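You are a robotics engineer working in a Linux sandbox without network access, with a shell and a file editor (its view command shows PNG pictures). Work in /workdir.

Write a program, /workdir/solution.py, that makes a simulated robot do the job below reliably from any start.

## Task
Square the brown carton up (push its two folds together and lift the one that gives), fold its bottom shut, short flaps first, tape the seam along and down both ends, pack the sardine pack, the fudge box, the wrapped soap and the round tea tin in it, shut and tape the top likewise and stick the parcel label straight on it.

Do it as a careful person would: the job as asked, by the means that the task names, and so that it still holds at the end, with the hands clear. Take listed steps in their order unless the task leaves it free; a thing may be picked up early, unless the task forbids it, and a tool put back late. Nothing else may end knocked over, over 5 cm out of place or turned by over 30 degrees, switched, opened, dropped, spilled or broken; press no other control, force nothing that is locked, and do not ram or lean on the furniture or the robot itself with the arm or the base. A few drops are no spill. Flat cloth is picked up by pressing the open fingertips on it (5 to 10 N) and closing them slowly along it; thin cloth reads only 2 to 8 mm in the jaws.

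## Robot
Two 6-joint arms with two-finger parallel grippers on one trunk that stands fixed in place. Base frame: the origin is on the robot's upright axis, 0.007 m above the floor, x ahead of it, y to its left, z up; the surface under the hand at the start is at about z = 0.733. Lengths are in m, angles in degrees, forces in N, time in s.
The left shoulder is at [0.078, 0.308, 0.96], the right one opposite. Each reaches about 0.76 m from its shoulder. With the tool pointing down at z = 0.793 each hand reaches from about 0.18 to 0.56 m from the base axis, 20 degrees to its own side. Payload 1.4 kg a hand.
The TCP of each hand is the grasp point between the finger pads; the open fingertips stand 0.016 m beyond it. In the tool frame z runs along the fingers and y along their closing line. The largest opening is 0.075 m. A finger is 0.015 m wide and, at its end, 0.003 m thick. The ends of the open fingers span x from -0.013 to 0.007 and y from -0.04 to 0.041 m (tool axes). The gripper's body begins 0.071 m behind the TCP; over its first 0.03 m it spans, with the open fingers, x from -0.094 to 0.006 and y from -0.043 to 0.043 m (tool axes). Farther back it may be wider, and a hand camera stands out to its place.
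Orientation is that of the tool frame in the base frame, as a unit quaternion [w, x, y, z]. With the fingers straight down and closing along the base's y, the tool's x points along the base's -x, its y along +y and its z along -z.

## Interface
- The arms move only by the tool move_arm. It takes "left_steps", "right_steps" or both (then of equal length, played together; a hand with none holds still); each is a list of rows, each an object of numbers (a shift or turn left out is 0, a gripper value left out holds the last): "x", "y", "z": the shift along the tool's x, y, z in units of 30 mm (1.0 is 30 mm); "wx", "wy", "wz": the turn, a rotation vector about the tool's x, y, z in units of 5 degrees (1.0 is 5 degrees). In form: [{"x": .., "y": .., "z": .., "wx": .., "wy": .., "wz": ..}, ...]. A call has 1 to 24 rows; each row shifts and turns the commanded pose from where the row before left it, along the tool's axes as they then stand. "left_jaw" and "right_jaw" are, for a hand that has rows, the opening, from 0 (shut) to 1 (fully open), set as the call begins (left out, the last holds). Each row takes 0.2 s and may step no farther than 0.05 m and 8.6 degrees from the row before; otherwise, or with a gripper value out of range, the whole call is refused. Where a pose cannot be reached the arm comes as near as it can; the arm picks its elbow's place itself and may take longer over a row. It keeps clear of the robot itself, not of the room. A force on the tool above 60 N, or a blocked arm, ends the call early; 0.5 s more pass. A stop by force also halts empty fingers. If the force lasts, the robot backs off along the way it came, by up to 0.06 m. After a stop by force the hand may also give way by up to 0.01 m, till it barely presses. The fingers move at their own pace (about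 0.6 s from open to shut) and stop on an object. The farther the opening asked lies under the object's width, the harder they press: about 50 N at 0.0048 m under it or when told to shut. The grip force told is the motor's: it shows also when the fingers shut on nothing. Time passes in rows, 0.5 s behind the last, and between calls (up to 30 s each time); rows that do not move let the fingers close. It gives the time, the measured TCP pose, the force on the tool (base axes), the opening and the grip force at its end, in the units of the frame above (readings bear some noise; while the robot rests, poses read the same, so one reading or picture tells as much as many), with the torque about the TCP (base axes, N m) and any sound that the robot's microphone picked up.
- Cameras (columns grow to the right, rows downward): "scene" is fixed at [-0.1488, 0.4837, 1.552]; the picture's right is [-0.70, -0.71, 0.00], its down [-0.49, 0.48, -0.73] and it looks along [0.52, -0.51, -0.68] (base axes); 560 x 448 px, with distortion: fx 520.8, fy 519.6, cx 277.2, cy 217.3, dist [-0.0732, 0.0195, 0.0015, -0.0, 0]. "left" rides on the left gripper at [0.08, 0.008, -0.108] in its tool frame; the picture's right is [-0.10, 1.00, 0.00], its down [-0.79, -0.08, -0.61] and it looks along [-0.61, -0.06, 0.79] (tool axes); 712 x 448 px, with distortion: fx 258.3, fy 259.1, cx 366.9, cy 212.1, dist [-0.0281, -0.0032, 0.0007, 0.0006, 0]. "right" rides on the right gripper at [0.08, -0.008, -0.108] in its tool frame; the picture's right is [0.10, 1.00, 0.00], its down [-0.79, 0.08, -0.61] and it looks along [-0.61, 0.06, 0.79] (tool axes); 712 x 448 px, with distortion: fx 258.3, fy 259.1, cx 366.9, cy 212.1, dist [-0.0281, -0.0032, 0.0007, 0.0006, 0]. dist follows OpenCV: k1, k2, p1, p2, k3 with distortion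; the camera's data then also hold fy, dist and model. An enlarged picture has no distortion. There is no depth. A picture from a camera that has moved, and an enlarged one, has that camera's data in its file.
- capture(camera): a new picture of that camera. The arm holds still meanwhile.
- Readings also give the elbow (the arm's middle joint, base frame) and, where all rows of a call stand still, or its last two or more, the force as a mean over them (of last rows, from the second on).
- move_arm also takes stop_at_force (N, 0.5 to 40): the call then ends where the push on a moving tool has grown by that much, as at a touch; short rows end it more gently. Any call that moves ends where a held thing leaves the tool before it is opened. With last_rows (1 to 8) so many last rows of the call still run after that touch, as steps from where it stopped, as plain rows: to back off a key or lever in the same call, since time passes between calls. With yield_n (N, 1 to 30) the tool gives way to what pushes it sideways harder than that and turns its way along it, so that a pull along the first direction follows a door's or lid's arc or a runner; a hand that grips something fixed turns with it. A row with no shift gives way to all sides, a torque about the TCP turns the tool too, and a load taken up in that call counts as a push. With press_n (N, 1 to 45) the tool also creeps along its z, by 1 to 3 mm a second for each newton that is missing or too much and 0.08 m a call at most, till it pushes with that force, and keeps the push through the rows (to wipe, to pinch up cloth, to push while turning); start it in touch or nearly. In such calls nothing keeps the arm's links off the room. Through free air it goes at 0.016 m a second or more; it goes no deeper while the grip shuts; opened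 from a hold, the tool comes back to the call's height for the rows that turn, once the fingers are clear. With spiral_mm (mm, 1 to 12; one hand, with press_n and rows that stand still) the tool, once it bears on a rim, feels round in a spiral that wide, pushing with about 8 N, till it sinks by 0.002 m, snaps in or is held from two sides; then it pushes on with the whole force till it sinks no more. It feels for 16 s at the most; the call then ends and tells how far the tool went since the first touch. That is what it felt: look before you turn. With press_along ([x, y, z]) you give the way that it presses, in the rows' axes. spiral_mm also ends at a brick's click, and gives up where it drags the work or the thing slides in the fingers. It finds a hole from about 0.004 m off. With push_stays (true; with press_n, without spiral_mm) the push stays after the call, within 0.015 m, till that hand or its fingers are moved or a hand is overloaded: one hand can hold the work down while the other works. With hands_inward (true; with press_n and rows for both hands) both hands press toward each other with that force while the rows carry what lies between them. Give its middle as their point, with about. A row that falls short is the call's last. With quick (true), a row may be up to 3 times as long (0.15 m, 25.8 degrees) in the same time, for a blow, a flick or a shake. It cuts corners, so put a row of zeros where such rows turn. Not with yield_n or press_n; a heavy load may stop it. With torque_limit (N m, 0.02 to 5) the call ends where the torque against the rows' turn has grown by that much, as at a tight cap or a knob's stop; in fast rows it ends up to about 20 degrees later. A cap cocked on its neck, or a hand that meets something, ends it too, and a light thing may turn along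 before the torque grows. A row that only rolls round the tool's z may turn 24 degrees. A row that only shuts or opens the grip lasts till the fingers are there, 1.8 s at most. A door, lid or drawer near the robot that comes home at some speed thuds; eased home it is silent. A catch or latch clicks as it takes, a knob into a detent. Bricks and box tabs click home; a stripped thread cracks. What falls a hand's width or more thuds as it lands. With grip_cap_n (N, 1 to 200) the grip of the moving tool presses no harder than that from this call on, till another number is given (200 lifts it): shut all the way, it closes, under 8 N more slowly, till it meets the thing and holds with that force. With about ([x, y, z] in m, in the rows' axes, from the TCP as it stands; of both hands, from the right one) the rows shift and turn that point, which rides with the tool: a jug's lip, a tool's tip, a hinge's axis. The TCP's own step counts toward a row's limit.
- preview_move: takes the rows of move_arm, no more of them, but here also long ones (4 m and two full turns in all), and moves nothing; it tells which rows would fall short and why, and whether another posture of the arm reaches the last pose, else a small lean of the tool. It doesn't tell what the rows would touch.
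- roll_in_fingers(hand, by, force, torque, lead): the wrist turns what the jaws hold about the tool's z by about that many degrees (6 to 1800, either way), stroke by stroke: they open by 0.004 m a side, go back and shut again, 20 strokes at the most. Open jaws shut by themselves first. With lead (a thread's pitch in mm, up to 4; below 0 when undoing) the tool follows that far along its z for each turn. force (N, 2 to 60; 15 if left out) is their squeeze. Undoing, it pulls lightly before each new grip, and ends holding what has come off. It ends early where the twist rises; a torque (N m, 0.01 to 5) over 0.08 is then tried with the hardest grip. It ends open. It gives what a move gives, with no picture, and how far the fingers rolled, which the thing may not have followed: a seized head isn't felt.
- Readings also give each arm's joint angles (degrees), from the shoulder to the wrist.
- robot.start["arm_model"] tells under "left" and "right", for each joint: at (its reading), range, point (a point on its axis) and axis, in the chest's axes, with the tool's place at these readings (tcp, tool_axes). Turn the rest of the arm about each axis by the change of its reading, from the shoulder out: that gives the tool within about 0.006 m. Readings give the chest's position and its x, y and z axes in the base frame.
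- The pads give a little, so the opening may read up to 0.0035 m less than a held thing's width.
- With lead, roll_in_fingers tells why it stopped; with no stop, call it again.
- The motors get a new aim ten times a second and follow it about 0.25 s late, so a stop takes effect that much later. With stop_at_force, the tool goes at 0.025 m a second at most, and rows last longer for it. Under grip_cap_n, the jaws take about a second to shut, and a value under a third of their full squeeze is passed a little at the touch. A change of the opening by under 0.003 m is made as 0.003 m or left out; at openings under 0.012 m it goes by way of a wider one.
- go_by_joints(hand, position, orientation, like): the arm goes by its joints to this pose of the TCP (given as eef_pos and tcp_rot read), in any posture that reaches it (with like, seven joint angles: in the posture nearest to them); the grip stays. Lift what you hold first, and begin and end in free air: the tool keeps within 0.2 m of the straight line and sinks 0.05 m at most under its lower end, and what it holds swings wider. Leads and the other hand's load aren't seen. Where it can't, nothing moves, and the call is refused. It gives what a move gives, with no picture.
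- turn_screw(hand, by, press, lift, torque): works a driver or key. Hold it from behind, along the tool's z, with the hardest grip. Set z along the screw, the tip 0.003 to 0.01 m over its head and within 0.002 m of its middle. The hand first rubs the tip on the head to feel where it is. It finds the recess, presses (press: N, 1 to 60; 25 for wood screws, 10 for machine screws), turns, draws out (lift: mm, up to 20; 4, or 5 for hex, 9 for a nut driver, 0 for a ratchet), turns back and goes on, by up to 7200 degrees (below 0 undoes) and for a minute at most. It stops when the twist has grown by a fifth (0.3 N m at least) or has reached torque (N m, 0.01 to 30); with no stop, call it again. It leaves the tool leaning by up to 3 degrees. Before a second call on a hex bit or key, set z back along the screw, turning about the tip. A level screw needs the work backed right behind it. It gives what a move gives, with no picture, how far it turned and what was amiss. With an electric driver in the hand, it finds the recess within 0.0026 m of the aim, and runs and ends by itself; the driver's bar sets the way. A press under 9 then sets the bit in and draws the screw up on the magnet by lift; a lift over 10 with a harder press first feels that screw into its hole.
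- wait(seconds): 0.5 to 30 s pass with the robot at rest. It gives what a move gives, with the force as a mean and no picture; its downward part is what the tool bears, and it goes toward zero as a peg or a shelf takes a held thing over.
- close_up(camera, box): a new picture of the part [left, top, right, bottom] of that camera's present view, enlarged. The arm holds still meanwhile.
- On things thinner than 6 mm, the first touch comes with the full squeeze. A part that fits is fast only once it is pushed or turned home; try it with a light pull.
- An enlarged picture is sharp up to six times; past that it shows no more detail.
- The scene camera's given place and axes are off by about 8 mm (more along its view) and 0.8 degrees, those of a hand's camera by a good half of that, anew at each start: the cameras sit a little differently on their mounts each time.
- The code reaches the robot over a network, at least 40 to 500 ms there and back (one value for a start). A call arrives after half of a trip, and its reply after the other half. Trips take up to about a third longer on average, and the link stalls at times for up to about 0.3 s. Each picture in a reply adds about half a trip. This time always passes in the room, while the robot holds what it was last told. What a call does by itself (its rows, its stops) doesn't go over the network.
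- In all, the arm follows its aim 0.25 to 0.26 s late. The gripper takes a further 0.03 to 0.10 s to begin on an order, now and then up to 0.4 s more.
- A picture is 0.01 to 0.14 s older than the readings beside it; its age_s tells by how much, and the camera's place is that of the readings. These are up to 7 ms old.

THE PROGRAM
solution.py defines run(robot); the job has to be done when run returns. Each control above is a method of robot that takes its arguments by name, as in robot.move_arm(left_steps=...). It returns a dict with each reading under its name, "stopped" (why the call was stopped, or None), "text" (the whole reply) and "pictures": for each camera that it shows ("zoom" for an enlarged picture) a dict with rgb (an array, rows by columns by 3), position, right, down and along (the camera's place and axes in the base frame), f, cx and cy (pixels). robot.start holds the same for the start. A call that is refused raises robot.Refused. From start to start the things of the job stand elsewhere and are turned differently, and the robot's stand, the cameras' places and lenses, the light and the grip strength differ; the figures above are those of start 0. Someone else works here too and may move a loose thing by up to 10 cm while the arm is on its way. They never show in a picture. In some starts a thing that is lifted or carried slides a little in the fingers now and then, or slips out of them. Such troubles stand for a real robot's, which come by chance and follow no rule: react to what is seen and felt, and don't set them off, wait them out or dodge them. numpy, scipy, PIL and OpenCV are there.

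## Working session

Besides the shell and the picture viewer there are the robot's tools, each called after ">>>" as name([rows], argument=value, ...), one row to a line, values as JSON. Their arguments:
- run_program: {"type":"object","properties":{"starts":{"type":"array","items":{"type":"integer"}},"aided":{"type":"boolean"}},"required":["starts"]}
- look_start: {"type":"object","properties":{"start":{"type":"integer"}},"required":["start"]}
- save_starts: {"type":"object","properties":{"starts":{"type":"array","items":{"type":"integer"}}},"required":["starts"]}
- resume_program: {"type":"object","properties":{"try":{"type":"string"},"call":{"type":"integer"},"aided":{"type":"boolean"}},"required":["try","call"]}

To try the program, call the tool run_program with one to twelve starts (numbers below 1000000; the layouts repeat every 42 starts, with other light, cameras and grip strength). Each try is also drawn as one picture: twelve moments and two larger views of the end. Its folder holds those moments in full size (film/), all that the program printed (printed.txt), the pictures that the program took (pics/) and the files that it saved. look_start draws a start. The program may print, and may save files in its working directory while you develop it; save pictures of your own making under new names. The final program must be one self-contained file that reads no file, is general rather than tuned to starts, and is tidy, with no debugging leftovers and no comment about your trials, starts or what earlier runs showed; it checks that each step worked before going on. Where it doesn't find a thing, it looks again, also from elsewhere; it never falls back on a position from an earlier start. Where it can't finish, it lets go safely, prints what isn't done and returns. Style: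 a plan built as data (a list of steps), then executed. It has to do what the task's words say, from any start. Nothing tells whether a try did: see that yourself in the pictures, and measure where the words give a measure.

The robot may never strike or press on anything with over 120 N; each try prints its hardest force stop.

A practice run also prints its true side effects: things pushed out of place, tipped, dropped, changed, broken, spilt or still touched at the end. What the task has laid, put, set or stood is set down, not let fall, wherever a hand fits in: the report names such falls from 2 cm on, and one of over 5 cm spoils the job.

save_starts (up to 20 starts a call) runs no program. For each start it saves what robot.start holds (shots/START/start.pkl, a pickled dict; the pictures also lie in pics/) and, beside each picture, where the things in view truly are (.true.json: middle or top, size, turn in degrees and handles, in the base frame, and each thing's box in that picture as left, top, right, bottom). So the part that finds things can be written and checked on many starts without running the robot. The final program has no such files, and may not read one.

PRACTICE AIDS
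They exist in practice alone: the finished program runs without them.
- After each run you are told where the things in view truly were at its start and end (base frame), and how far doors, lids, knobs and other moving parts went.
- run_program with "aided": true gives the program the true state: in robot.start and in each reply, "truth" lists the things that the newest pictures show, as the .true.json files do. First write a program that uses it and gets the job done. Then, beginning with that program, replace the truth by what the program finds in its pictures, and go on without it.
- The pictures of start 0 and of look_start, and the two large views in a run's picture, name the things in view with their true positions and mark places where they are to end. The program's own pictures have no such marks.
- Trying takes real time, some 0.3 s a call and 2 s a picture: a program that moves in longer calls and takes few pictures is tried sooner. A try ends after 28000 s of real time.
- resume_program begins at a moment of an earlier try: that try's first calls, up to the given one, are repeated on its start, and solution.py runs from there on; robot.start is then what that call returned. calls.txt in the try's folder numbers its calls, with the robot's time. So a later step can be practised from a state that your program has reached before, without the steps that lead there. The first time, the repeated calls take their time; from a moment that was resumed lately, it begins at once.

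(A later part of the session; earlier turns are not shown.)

```bash
cd /workdir && ls && wc -l p/*.py && cat mk.sh
```

```text
L.sh
dev_solution.py
dry.py
g.sh
l.sh
mk.sh
ov.py
p
pic.py
pics
runs
s.py
shots
snap
solution.py
src
start0
sub.py
t
tile.py
top.py
v
   136 p/arms.py
   229 p/closer.py
   306 p/former.py
   118 p/geometry.py
   174 p/handler.py
    83 p/harness.py
   113 p/job.py
   127 p/labeller.py
   115 p/models.py
   174 p/mover.py
    86 p/packer.py
   192 p/planner.py
   221 p/rig.py
   250 p/sight.py
   133 p/survey.py
   155 p/taper.py
    19 p/trace_dev.py
    97 p/turner.py
  2728 total
#!/bin/bash
# mk.sh [stop index] [most failures] : write the dev stub as solution.py (modules are frozen in a snapshot so that p/ may be edited during a run)
S=/workdir/snap/$(date +%s); mkdir -p $S; cp /workdir/p/*.py $S
cat > /workdir/solution.py <<F
import os; os.environ['OPENBLAS_NUM_THREADS']='1'
import sys; sys.path.insert(0,'$S')
from job import *
import harness
def run(robot):
    harness.H.stop,harness.H.most=${1:-99},${2:-99}
    j,i=harness.begin(Job,robot)
    try: log('LEFT',[s.what for s in j.carry_out(PLAN)][:1])
    except Exception: log('CRASH',harness.traceback.format_exc()[-900:])
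F
```

```bash
cd /workdir && cat p/rig.py p/planner.py
```

```text
from models import *

# ---------------------------------------------------------------- driving the robot

CAMERAS = SIDES + ("scene",)
OPEN, GENTLY = 0.075, 0.025

# The whole trim holds that of each arm, and then the scene camera's nudge.
ARM_SPREAD = np.repeat([0.009, 0.04, 0.0045, 0.007, 0.0025, 0.007], 3)
TRIM_SPREAD = np.r_[ARM_SPREAD, ARM_SPREAD, 0.008, 0.008, 0.014, [0.014] * 3]
TRIM_OF = {"left": slice(0, 18), "right": slice(18, 36), "scene": slice(36, 42)}

# What a hand carries, in the tool frame: balls that cover it, its weight and where that acts, and the point that it works with;
# then its name, the thing itself, and the tool's pose in its level frame.
Load = namedtuple("Load", "balls weight middle point name thing grip", defaults=(np.zeros((0, 4)), 0.0, TIP, TIP, None, None, None))
Shot = namedtuple("Shot", "camera picture joints openings")


class Failed(Exception):
    """Something did not go as it should; the step may be tried again."""


def trimmed_eye(shot, trim):
    own = trim[..., TRIM_OF[shot.camera]]
    if shot.camera == "scene":
        return pose(shot.picture["position"], axes(shot.picture["along"], shot.picture["right"])) @ nudge(own)
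    arm = Arm(shot.camera, own)
    return arm.forward(shot.joints[shot.camera] + arm.offsets) @ arm.mount


def trim_effect(shot, trim):
    """How each value of the trim nudges the shot's camera."""
    return offset(trimmed_eye(shot, trim), trimmed_eye(shot, trim + 1e-4 * np.eye(len(trim)))).T / 1e-4


class Rig:
    """The robot with true poses in and out: it makes up for joint offsets, friction and softness."""

    def __init__(self, robot):
        self.robot, self.reply, self.sounds = robot, robot.start, ""
        self.scene = robot.start["pictures"]["scene"]
        self.set_trim(0 * TRIM_SPREAD, np.diag(TRIM_SPREAD ** 2))
        self.greys = {camera: [] for camera in CAMERAS}
        self.load = {side: Load() for side in SIDES}
        self.friction = {side: FRICTION for side in SIDES}
        self.restart()

    def set_trim(self, trim, doubt):
        self.trim, self.trim_doubt = trim, doubt
        self.arms = {side: Arm(side, trim[TRIM_OF[side]]) for side in SIDES}

    def restart(self):
        """Take the measured poses as the commanded ones, as the robot does after a stop."""
        self.sent = {side: self.reading(side) for side in SIDES}
        self.aim = {side: self.joints(side) for side in SIDES}
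        self.drag, self.bias = ({side: np.zeros(6) for side in SIDES} for _ in range(2))
        self.push = {side: np.zeros(3) for side in SIDES}

    def call(self, control, **arguments):
        try:
            reply = getattr(self.robot, control)(**arguments)
        except self.robot.Refused as refusal:
            raise Failed(f"{control} was refused: {refusal}") from refusal
        peek("call", self, control, reply)  #D
        if "left_eef_pos" in reply:
            self.reply = reply
        self.sounds += " ".join(line for line in reply["text"].split("\n") if "heard" in line)
        return reply

    def reading(self, side):
        return pose(self.reply[side + "_eef_pos"], Rotation.from_quat(np.roll(self.reply[side + "_tcp_rot"], -1)).as_matrix())

    def joints(self, side):
        return AS_READ[side].inverse(self.reading(side))[0] + self.arms[side].offsets

    def hand(self, side):
        return self.arms[side].forward(self.joints(side))

    def point(self, side):
        """Where the fingertips, or the working point of what they hold, are."""
        return apply(self.hand(side), self.load[side].point)

    def lag(self, side):
        """From the working point to where it should be."""
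        return apply(self.arms[side].forward(self.aim[side]), self.load[side].point) - self.point(side)

    def opening(self, side):
        return self.reply[side + "_grip_width"]

    def give(self, side, q, force):
        """How far the joints yield under the hand's load and this push."""
        load = self.load[side]
        torque = np.einsum("...ij,...i", self.arms[side].jacobian(q, load.point), force) + load.weight * self.arms[side].jacobian(q, load.middle)[..., 2, :]
        return torque / STIFFNESS

    def rubbing(self, side, q):
        """How far friction holds the joints back, going the way they last went."""
        return self.drag[side] * self.friction[side] * [1, 1 + 0.8 * max(math.sin(q[1]), -0.3), 1, 1, 1, 1]

    def effort(self, side):
        """The force that the working point exerts, as the joints' yielding shows it."""
        q = self.joints(side)
        strain = AS_READ[side].inverse(self.sent[side])[0] + self.arms[side].offsets - q - self.give(side, q, np.zeros(3)) - self.rubbing(side, q)
        return np.linalg.lstsq(self.arms[side].jacobian(q, self.load[side].point).T / (STIFFNESS * FRICTION)[:, None], strain / FRICTION, rcond=None)[0]

    def leads(self, side, path, forces):
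        """By how much the command must run ahead of each joint vector, against friction and softness."""
        at, drags = self.joints(side), []
        for q in path + 0.2 * (self.give(side, path, forces) - self.give(side, path, self.push[side])):
            moving = 1 - np.exp(-((q - at) / 0.004) ** 2)
            self.drag[side] = self.drag[side] + moving * (np.sign(q - at) - self.drag[side])
            at = at + moving * (q - at)
            drags.append(self.rubbing(side, q))
        return np.array(drags) + self.bias[side] - self.arms[side].offsets + self.give(side, path, forces)

    def learn_friction(self, side):
        """After a move through free air: joints that fell short have more friction than was thought."""
        short = np.clip((self.aim[side] - self.joints(side)) * self.drag[side] ** 3, -0.015, 0.015)
        self.friction[side] = np.clip(self.friction[side] + 0.2 * short, 0.3 * FRICTION, 2.5 * FRICTION)

    def play(self, paths, push=None, jaws=None, **options):
        """Take the arms through joint vectors, one a row, while their pushes change to the given ones."""
        commands = {}
        for side, path in paths.items():
            forces = np.linspace(self.push[side], (push or {}).get(side, np.zeros(3)), len(path) + 1)[1:]
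            wanted = admissible(side, path + self.leads(side, path, forces), max(self.opening(side), (jaws or {}).get(side, 0)))
            commands[side] = np.vstack([AS_READ[side].inverse(self.sent[side])[0], wanted])
            self.aim[side], self.push[side] = path[-1], forces[-1]
        steps = [gap(P[:-1], P[1:]) for side, Q in commands.items() for P in [AS_READ[side].forward(Q)]]
        parts = np.max([np.maximum(far / 0.046, turned / 8) for far, turned in steps], 0).astype(int) + 1
        poses = {side: AS_READ[side].forward(np.concatenate([np.linspace(a, b, n + 1)[1:] for a, b, n in zip(Q, Q[1:], parts)]))
                 for side, Q in commands.items()}
        options.update({side + "_jaw": float(np.clip(width / OPEN, 0, 1)) for side, width in (jaws or {}).items()})
        for first in range(0, parts.sum(), 24):
            for side, P in poses.items():
                P = np.array([self.sent[side], *P[first:first + 24]])
                rows = offset(P[:-1], P[1:]) / np.repeat([0.03, math.radians(5)], 3)
                options[side + "_steps"] = [dict(zip(("x", "y", "z", "wx", "wy", "wz"), row)) for row in rows.tolist()]
            reply = self.call("move_arm", **options)
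            self.sent.update({side: P[first:first + 24][-1] for side, P in poses.items()})
            log("     strain", {k: (mm(gap(self.sent[k], self.reading(k))[0]), round(gap(self.sent[k], self.reading(k))[1])) for k in poses}, parts.sum()) if max(gap(self.sent[k], self.reading(k))[0] for k in poses) > 0.1 else None  #D
            if reply["stopped"] or "out of reach" in reply["text"]:
                self.restart()
                raise Failed(reply["stopped"] or "a pose was out of reach")
        for side in paths:
            if np.linalg.norm(self.lag(side)) > 0.055:
                log("   lag", mm(self.lag(side)), self.effort(side).round())  #D
                raise Failed(f"the {side} hand was held up")

    def move(self, goals, speed=0.12, rest=0, **options):
        """Move hands in straight lines to a pose each, or through equally many."""
        ways = {side: np.array([self.arms[side].forward(self.aim[side]), *np.reshape(goal, (-1, 4, 4))]) for side, goal in goals.items()}
        steps = [gap(P[:-1], P[1:]) for P in ways.values()]
        parts = np.max([np.maximum(far, turned / 250) / (0.2 * speed) for far, turned in steps], 0).astype(int) + 1
        paths = {}
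        for side, P in ways.items():
            poses = np.concatenate([blend(A, B, np.linspace(0, 1, n + 1)[1:]) for A, B, n in zip(P, P[1:], parts)] + [P[-1:]] * rest)
            paths[side], margin = self.arms[side].inverse(poses)
            if margin.min() < -8:
                raise Failed(f"the {side} arm cannot go that way")
        self.play(paths, **options)

    def creep(self, goals, within=0.003, tries=3, most=12.0, loose=None, **options):
        """Move, then make up for what the hands lack, but not along the loose ways or beyond a force. True if they got there."""
        for left in range(tries)[::-1]:
            self.move(goals, **options)
            goals, lacks = {side: self.arms[side].forward(self.aim[side]) for side in goals}, {}
            for side, goal in goals.items():
                ways = np.reshape((loose or {}).get(side, []), (-1, 3))
                goal = pose(-ways.T @ ways @ self.lag(side)) @ goal
                far, turned = gap(goal @ pose(self.load[side].point), self.hand(side) @ pose(self.load[side].point))
                if max(far, 0.0012 * turned) > within:
                    lacks[side] = np.clip(self.arms[side].inverse(goal)[0] - self.joints(side), -0.15, 0.15)
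            if not lacks:
                return True
            for side, lack in lacks.items() if left else ():
                strain = np.linalg.norm(self.effort(side) - self.push[side]) / most
                kept = np.median([0 * lack, self.bias[side], self.bias[side] + lack], 0)
                self.bias[side] = np.where(lack * self.drag[side] > 0, self.bias[side] + lack, kept) / max(1, strain)
        return False

    def ease(self, *sides, **push):
        """Let hands stay where they are, with no strain left in the arms but the pushes given."""
        self.bias.update({side: np.zeros(6) for side in sides})
        self.play({side: np.array([self.joints(side)] * 3) for side in sides}, push)

    def lift_off(self, side):
        """Take fingertips off what they press on: backwards, as they may have dug in, and up."""
        self.ease(side)
        self.move({side: pose(np.outer([0.004, 0.03], Z)) @ self.hand(side) @ pose(-0.02 * Z)}, 0.05)

    def grip(self, side, width, force=200):
        """Set the jaws and give the opening that they come to. Opening leaves the cap on their force as it is."""
        cap = {} if width else {"grip_cap_n": force}
        self.play({side: np.array([self.aim[side]] * (4 if force > 50 else 10))}, self.push, {side: width}, **cap)
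        return self.opening(side)

    def wait(self, seconds):
        self.call("wait", seconds=seconds)

    def snapshot(self, camera, picture):
        return Shot(camera, picture, {side: self.joints(side) - self.arms[side].offsets for side in SIDES}, {side: self.opening(side) for side in SIDES})

    def shoot(self, camera, around=None):
        """A new picture; the scene camera's is enlarged to the points given."""
        if around is not None and camera == "scene":
            size = np.array(self.scene["rgb"].shape[1::-1])
            local = apply(inv(trimmed_eye(self.snapshot(camera, self.scene), self.trim)), around)
            pixels = local[:, :2] / local[:, 2:] * self.scene["f"] + [self.scene["cx"], self.scene["cy"]]
            half = size * np.clip((0.5 * np.ptp(pixels, axis=0) + 25) / size, 0.1, 0.5).max()
            middle = np.clip((pixels.min(0) + pixels.max(0)) / 2, half, size - half)
            box = np.r_[middle - half, middle + half].astype(int).tolist()
            return self.snapshot(camera, self.call("close_up", camera=camera, box=box)["pictures"]["zoom"])
        return self.snapshot(camera, self.call("capture", camera=camera)["pictures"][camera])

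    def view(self, shot):
        effect, camera = trim_effect(shot, self.trim), shot.camera
        play = np.repeat([0.0004, 0.0004] if camera == "scene" else np.multiply([0.0015, 0.005], 1 + np.linalg.norm(self.push[camera]) / 3), 3)
        lumps = [lump for side in SIDES for lump in self.arms[side].lumps(shot.joints[side] + self.arms[side].offsets, shot.openings[side], side == camera)]
        return View(shot.picture, trimmed_eye(shot, self.trim), np.linalg.cholesky(effect @ self.trim_doubt @ effect.T + np.diag(play ** 2)),
                    lumps, np.median(self.greys[camera], 0) if self.greys[camera] else None)
from rig import *

# ---------------------------------------------------------------- planning moves

# One moment of a move: a pose for each candidate, the jaws' opening, the solids to keep off,
# those that the fingertips may touch, balls that cover what is held, and the other arm's joints.
Stage = namedtuple("Stage", "poses opening solids touched held other", defaults=((), np.zeros((0, 4)), None))
Choice = namedtuple("Choice", "cost side poses index")


def tool_turns():
    """An even spread of tool orientations, from level to straight down."""
    n = np.arange(160) + 0.5
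    z = 0.05 - 1.05 * n / len(n)
    ways = np.c_[np.sqrt(1 - z * z) * np.cos(2.39996 * n), np.sqrt(1 - z * z) * np.sin(2.39996 * n), z]
    return (axes(ways, X)[:, None] @ rot(Z, np.arange(0, 360, 20))).reshape(-1, 3, 3)


ANY_TURN = tool_turns()


def tip_at(point, R):
    """Tool poses that put the fingertips at the point."""
    return pose(point - R @ TIP, R)


def balls_round(solids, frame):
    """Balls that roughly cover solids, in the given frame."""
    balls = []
    for solid in moved(inv(frame), solids):
        r = max(min(solid.half), 0.008)
        inside = np.maximum(np.array(solid.half) - r, 0) * (1 if solid.sides == 4 else 0.8)
        centres = grid(*[np.linspace(-h, h, int(2 * h / (r + 0.025)) + 2) if h > 0.005 else [0] for h in inside])
        balls.append(np.c_[apply(solid.pose, centres), np.full(len(centres), r)])
    return np.concatenate(balls)


def viewpoints(side, target, distances, elevations):
    """Tool poses whose camera sees the target just beyond the fingertips."""
    far, around, down, roll = grid(distances, range(0, 360, 15), elevations, range(0, 360, 20)).T
    looking = rot(Z, around) @ rot(Y, down + 90)
    return pose(target - far[:, None] * looking[:, :, 2], looking @ rot(Z, roll) @ rot(X, -18)) @ inv(MOUNT[side])


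def stacked(stages):
    return np.array(np.broadcast_arrays(*[np.reshape(stage.poses, (-1, 4, 4)) for stage in stages]))


def cheapest(choices):
    return min(choices, key=lambda choice: choice[0])


class Planner(Rig):
    """Knows where the things are, and finds postures and ways that keep off them."""

    def __init__(self, robot):
        super().__init__(robot)
        self.table, self.things = 0.74, {}

    def solids(self, *but):
        return [solid for name, thing in self.things.items() if name not in but for solid in shape(name, thing)]

    def cramp(self, side, Q, stage, room=None):
        """How much each ball of the arm lacks of its clearance at each joint vector: 0 for nothing, 1 at a touch."""
        hand = np.vstack(hand_parts(stage.opening) + [stage.held])
        centres, radii = self.arms[side].balls(Q, hand)
        behind = np.ones(len(radii))
        behind[:len(hand)] = np.r_[TIP[2] - hand[:len(hand) - len(stage.held), 2], np.full(len(stage.held), 0.009)]
        want = np.clip(0.3 * behind, 0.004, 0.022) if room is None else np.full(len(radii), room)
        firm = (behind > 0.01) | (room is not None)
        lack = np.maximum(1 - (centres[..., 2] - radii - self.table - 1.5 * (room or 0)) / want, 0) * firm
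        lack = np.maximum(lack, 1.2 - off_trunk(side, Q - self.arms[side].offsets, hand) / 0.024)
        flat = centres.reshape(-1, len(radii), 3)
        middles = flat.mean(0)
        sweep = np.linalg.norm(flat - middles, axis=2).max(0) + radii + want
        for solids, counted in ((stage.solids, True), (stage.touched, firm)):
            for solid in solids:
                near = np.flatnonzero((distance(middles, solid) < sweep) & counted)
                if len(near):
                    lack[..., near] = np.maximum(lack[..., near], 1 - (distance(centres[..., near, :], solid) - radii[near]) / want[near])
        big = np.flatnonzero((radii > 0.0075) | (behind < 0.005))
        own = big[big < len(hand)]
        upper = carry(self.arms[side].frames(Q)[1], np.outer([0, 0.06, 0.12, 0.18], [0, 0, 1, 0]))
        pole = SHOULDER[side] + np.outer([-0.09, -0.04, 0.02], Z)
        for others, size in ((upper, 0.045), (pole, 0.062)):
            apart = np.linalg.norm(centres[..., own, None, :] - others[..., None, :, :], axis=-1).min(-1) - radii[own] - size
            lack[..., own] = np.maximum(lack[..., own], 1.5 - apart / 0.03)
        if stage.other is not None:
            other = OTHER[side]
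            others, sizes = self.arms[other].balls(stage.other, np.vstack(hand_parts(self.opening(other)) + [self.load[other].balls]))
            mine = centres[..., big, :]
            apart = np.sqrt(np.maximum((mine ** 2).sum(-1)[..., None] + (others ** 2).sum(-1) - 2 * mine @ others.T, 0))
            lack[..., big] = np.maximum(lack[..., big], 1 - ((apart - sizes).min(-1) - radii[big]) / 0.03)
        return lack

    def rate(self, side, stages, prefer=0.0, stay=0.01, slack=np.inf):
        """What each candidate costs in reach and clearance; those that cannot come within slack of the best get no cost."""
        Q, margin = self.arms[side].inverse(stacked(stages))
        margin = np.minimum(margin, 84 - np.degrees(np.abs(Q[..., 4]))).min(0)
        cost = prefer + 2 * np.maximum(0, 1 - margin / 20) ** 2 + (12 - margin) * (margin < 2) + stay * ((Q[0] - self.aim[side]) ** 2).sum(-1)
        cost = cost + 10 * (np.abs(np.diff(Q, axis=0)) > 2.2).any((0, 2))
        order, total = np.argsort(cost), np.full(len(cost), np.inf)
        for first in range(0, min(len(order), 1500), 150):
            batch = order[first:first + 150]
            if first and cost[batch[0]] > min(total.min() + slack, cost.min() + 10):
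                break
            lack = np.array([self.cramp(side, q[batch], stage).max(-1) for q, stage in zip(Q, stages)])
            total[batch] = cost[batch] + 4 * lack.max(0) ** 2
            if total[batch].min() == total.min():  #D
                n = total[batch].argmin()  #D
                self.why = (side, round(total.min(), 2), "margin", round(margin[batch[n]]), "lack", lack[:, n].round(1), "q", np.degrees(Q[0, batch[n]]).round())  #D
        return total

    def choose(self, side, stages, prefer=0.0, stay=0.01):
        """The candidate that is best within reach and clear of things at all stages."""
        total = self.rate(side, stages, prefer, stay, -0.2)
        WHYS[total.min()] = self.why  #D
        return Choice(total.min(), side, stacked(stages)[:, total.argmin()], total.argmin())

    def route(self, side, goal, stage):
        """Joint vectors, a row apart, along a smooth way to the goal that keeps off everything."""
        start, chance = self.aim[side], np.random.default_rng(int(10 * self.reply["time"]))

        def ways(bows, count):
            u = (0.5 - 0.5 * np.cos(np.linspace(0, math.pi, count)))[:, None]
            return start + u * (goal - start) + np.hstack([9 * u * (1 - u) ** 3, 16 * (u - u * u) ** 2, 9 * u ** 3 * (1 - u)]) @ bows

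        ends = self.cramp(side, np.array([start, goal]), stage, 0.03)
        ends = np.maximum(ends, np.minimum(0.3, ends.max(1, keepdims=True)))
        places = self.arms[side].forward(np.array([start, goal]))[:, :3, 3]

        def costs(bows):
            Q = ways(bows, 26)[:, 1:-1]
            away = np.linalg.norm(self.arms[side].forward(Q)[..., None, :3, 3] - places, axis=-1)
            lack = np.maximum(self.cramp(side, Q, stage, 0.03) - (ends * np.clip(1.1 - away[..., None] / 0.15, 0, 1)).max(-2), 0).max(-1)
            low = np.minimum(np.maximum(self.arms[side].limits()[0] + 0.1, [-3, -1.3, -1.2, -3, -1.3, -3]), np.minimum(start, goal))
            high = np.maximum(np.minimum(self.arms[side].limits()[1] - 0.1, [3, 3, 3, 3, 1.3, 3]), np.maximum(start, goal))
            beyond = np.maximum(0, np.maximum(low - Q, Q - high)).sum((1, 2))
            length = np.linalg.norm(np.diff(Q, axis=1) * [1, 1, 1, 0.5, 0.5, 0.3], axis=2).sum(1)
            return 5 * (lack ** 2).sum(1) + 20 * beyond, length, lack.max(1)

        raised = np.array([[0, -0.3, 0, 0.3, 0, 0], [0, 0, -0.3, 0.3, 0, 0], [0, -0.3, -0.1, 0, 0, 0], [0, -0.3, 0.15, 0, 0, 0]])
        bows = np.concatenate([np.zeros((1, 3, 6))] + [raised[:, None] * np.array(shares)[:, None] * size for size in (0.4, 1, 1.8)
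                                                       for shares in ((1, 0, 0), (0, 0, 1), (0.8, 0, 0.8))])
        for width in (0.3, 0.2, 0.4, 0.15, 0.3, 0.1, 0.15, 0.07, 0.05, 0.03):
            harm, length, worst = costs(bows)
            order = np.argsort(harm + length)
            best = bows[order[0]]
            if harm[order[0]] < 0.1:
                break
            noise = chance.normal(size=(50, 3, 6)) * width * chance.uniform(0.1, 1, (50, 3, 1))
            bows = np.concatenate([bows[order[:5]], bows[order[np.arange(50) % 5]] * chance.uniform(0.8, 1.1, (50, 1, 1)) + noise])
        if harm[order[0]] > 0.3:  #D
            log("   route", side, "harm", harm[order[0]], "worst", worst[order[0]], "ends", ends, "length", length[order[0]])  #D
        if worst[order[0]] > 0.9:
            raise Failed(f"the {side} arm has no free way")
        Q = ways(best, 100)
        far, turned = gap(self.arms[side].forward(Q[:-1]), self.arms[side].forward(Q[1:]))
        rows = np.r_[0, np.cumsum(np.max([far / 0.04, turned / 7, np.abs(np.diff(Q, axis=0)).max(1) / 0.17], 0))]
        at = np.linspace(0, rows[-1], int(rows[-1]) + 2)[1:]
        return np.transpose([np.interp(np.r_[at[:-1], rows[-1] - min(0.3, 0.3 * rows[-1]), rows[-1]], rows, column) for column in Q.T])

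    def go(self, side, goal, opening=None, but=()):
        """Take a hand through free air to a pose."""
        widest = max(self.opening(side), opening or 0)
        stage = Stage(goal, widest, self.solids(*but), (), self.load[side].balls, self.joints(OTHER[side]))
        self.bias[side] = np.zeros(6)
        self.play({side: self.route(side, self.arms[side].inverse(goal)[0], stage)}, jaws=None if opening is None else {side: opening})
        if not self.load[side].weight:
            self.learn_friction(side)

    def drawn_back(self, side, start, up):
        """A pose this much higher that the hand can go straight to."""
        steps = np.c_[grid((-0.06, -0.03, 0, 0.03, 0.06), (-0.06, -0.03, 0, 0.03, 0.06)), np.full(25, up)]
        stages = [Stage(pose(share * steps) @ start, self.opening(side), (), self.solids(), self.load[side].balls, self.joints(OTHER[side]))
                  for share in (0.3, 0.6, 1)]
        return self.choose(side, stages, 5 * np.hypot(*steps[:, :2].T)).poses[-1]

    def lookout(self, side, target, far=0.42, aside=0.3):
        """Take a hand out of the other's way, to where its camera sees the target."""
        poses = viewpoints(side, target, far * np.array([0.7, 0.85, 1, 1.15, 1.3]), (35, 45, 55, 65, 75))
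        eyes = (poses @ MOUNT[side])[:, :3, 3] - target
        prefer = (30 * (np.linalg.norm(eyes, axis=1) - far) ** 2 + 4 * (unit(eyes)[:, 2] - 0.75) ** 2
                  + 60 * np.maximum(0, aside - SIGN[side] * (poses[:, 1, 3] - target[1])) ** 2
                  + 200 * np.maximum(0, self.table + 0.24 - poses[:, 2, 3]) ** 2 + 200 * np.maximum(0, 0.15 - poses[:, 0, 3]) ** 2)
        Q, margin = self.arms[side].inverse(poses)
        fair = margin > min(0, margin.max() - 5)
        poses, prefer = poses[fair], prefer[fair]
        parts = self.arms[side].balls(Q[fair], hand_parts(0)[3])[0] - target
        prefer += np.maximum(0, 1 - np.linalg.norm(np.cross(parts, unit(self.scene["position"] - target)), axis=2) / 0.2).mean(1) * 3
        stage = Stage(poses, OPEN, self.solids(), (), self.load[side].balls, self.joints(OTHER[side]))
        self.go(side, self.choose(side, [stage], prefer, 0.03).poses[0])
```

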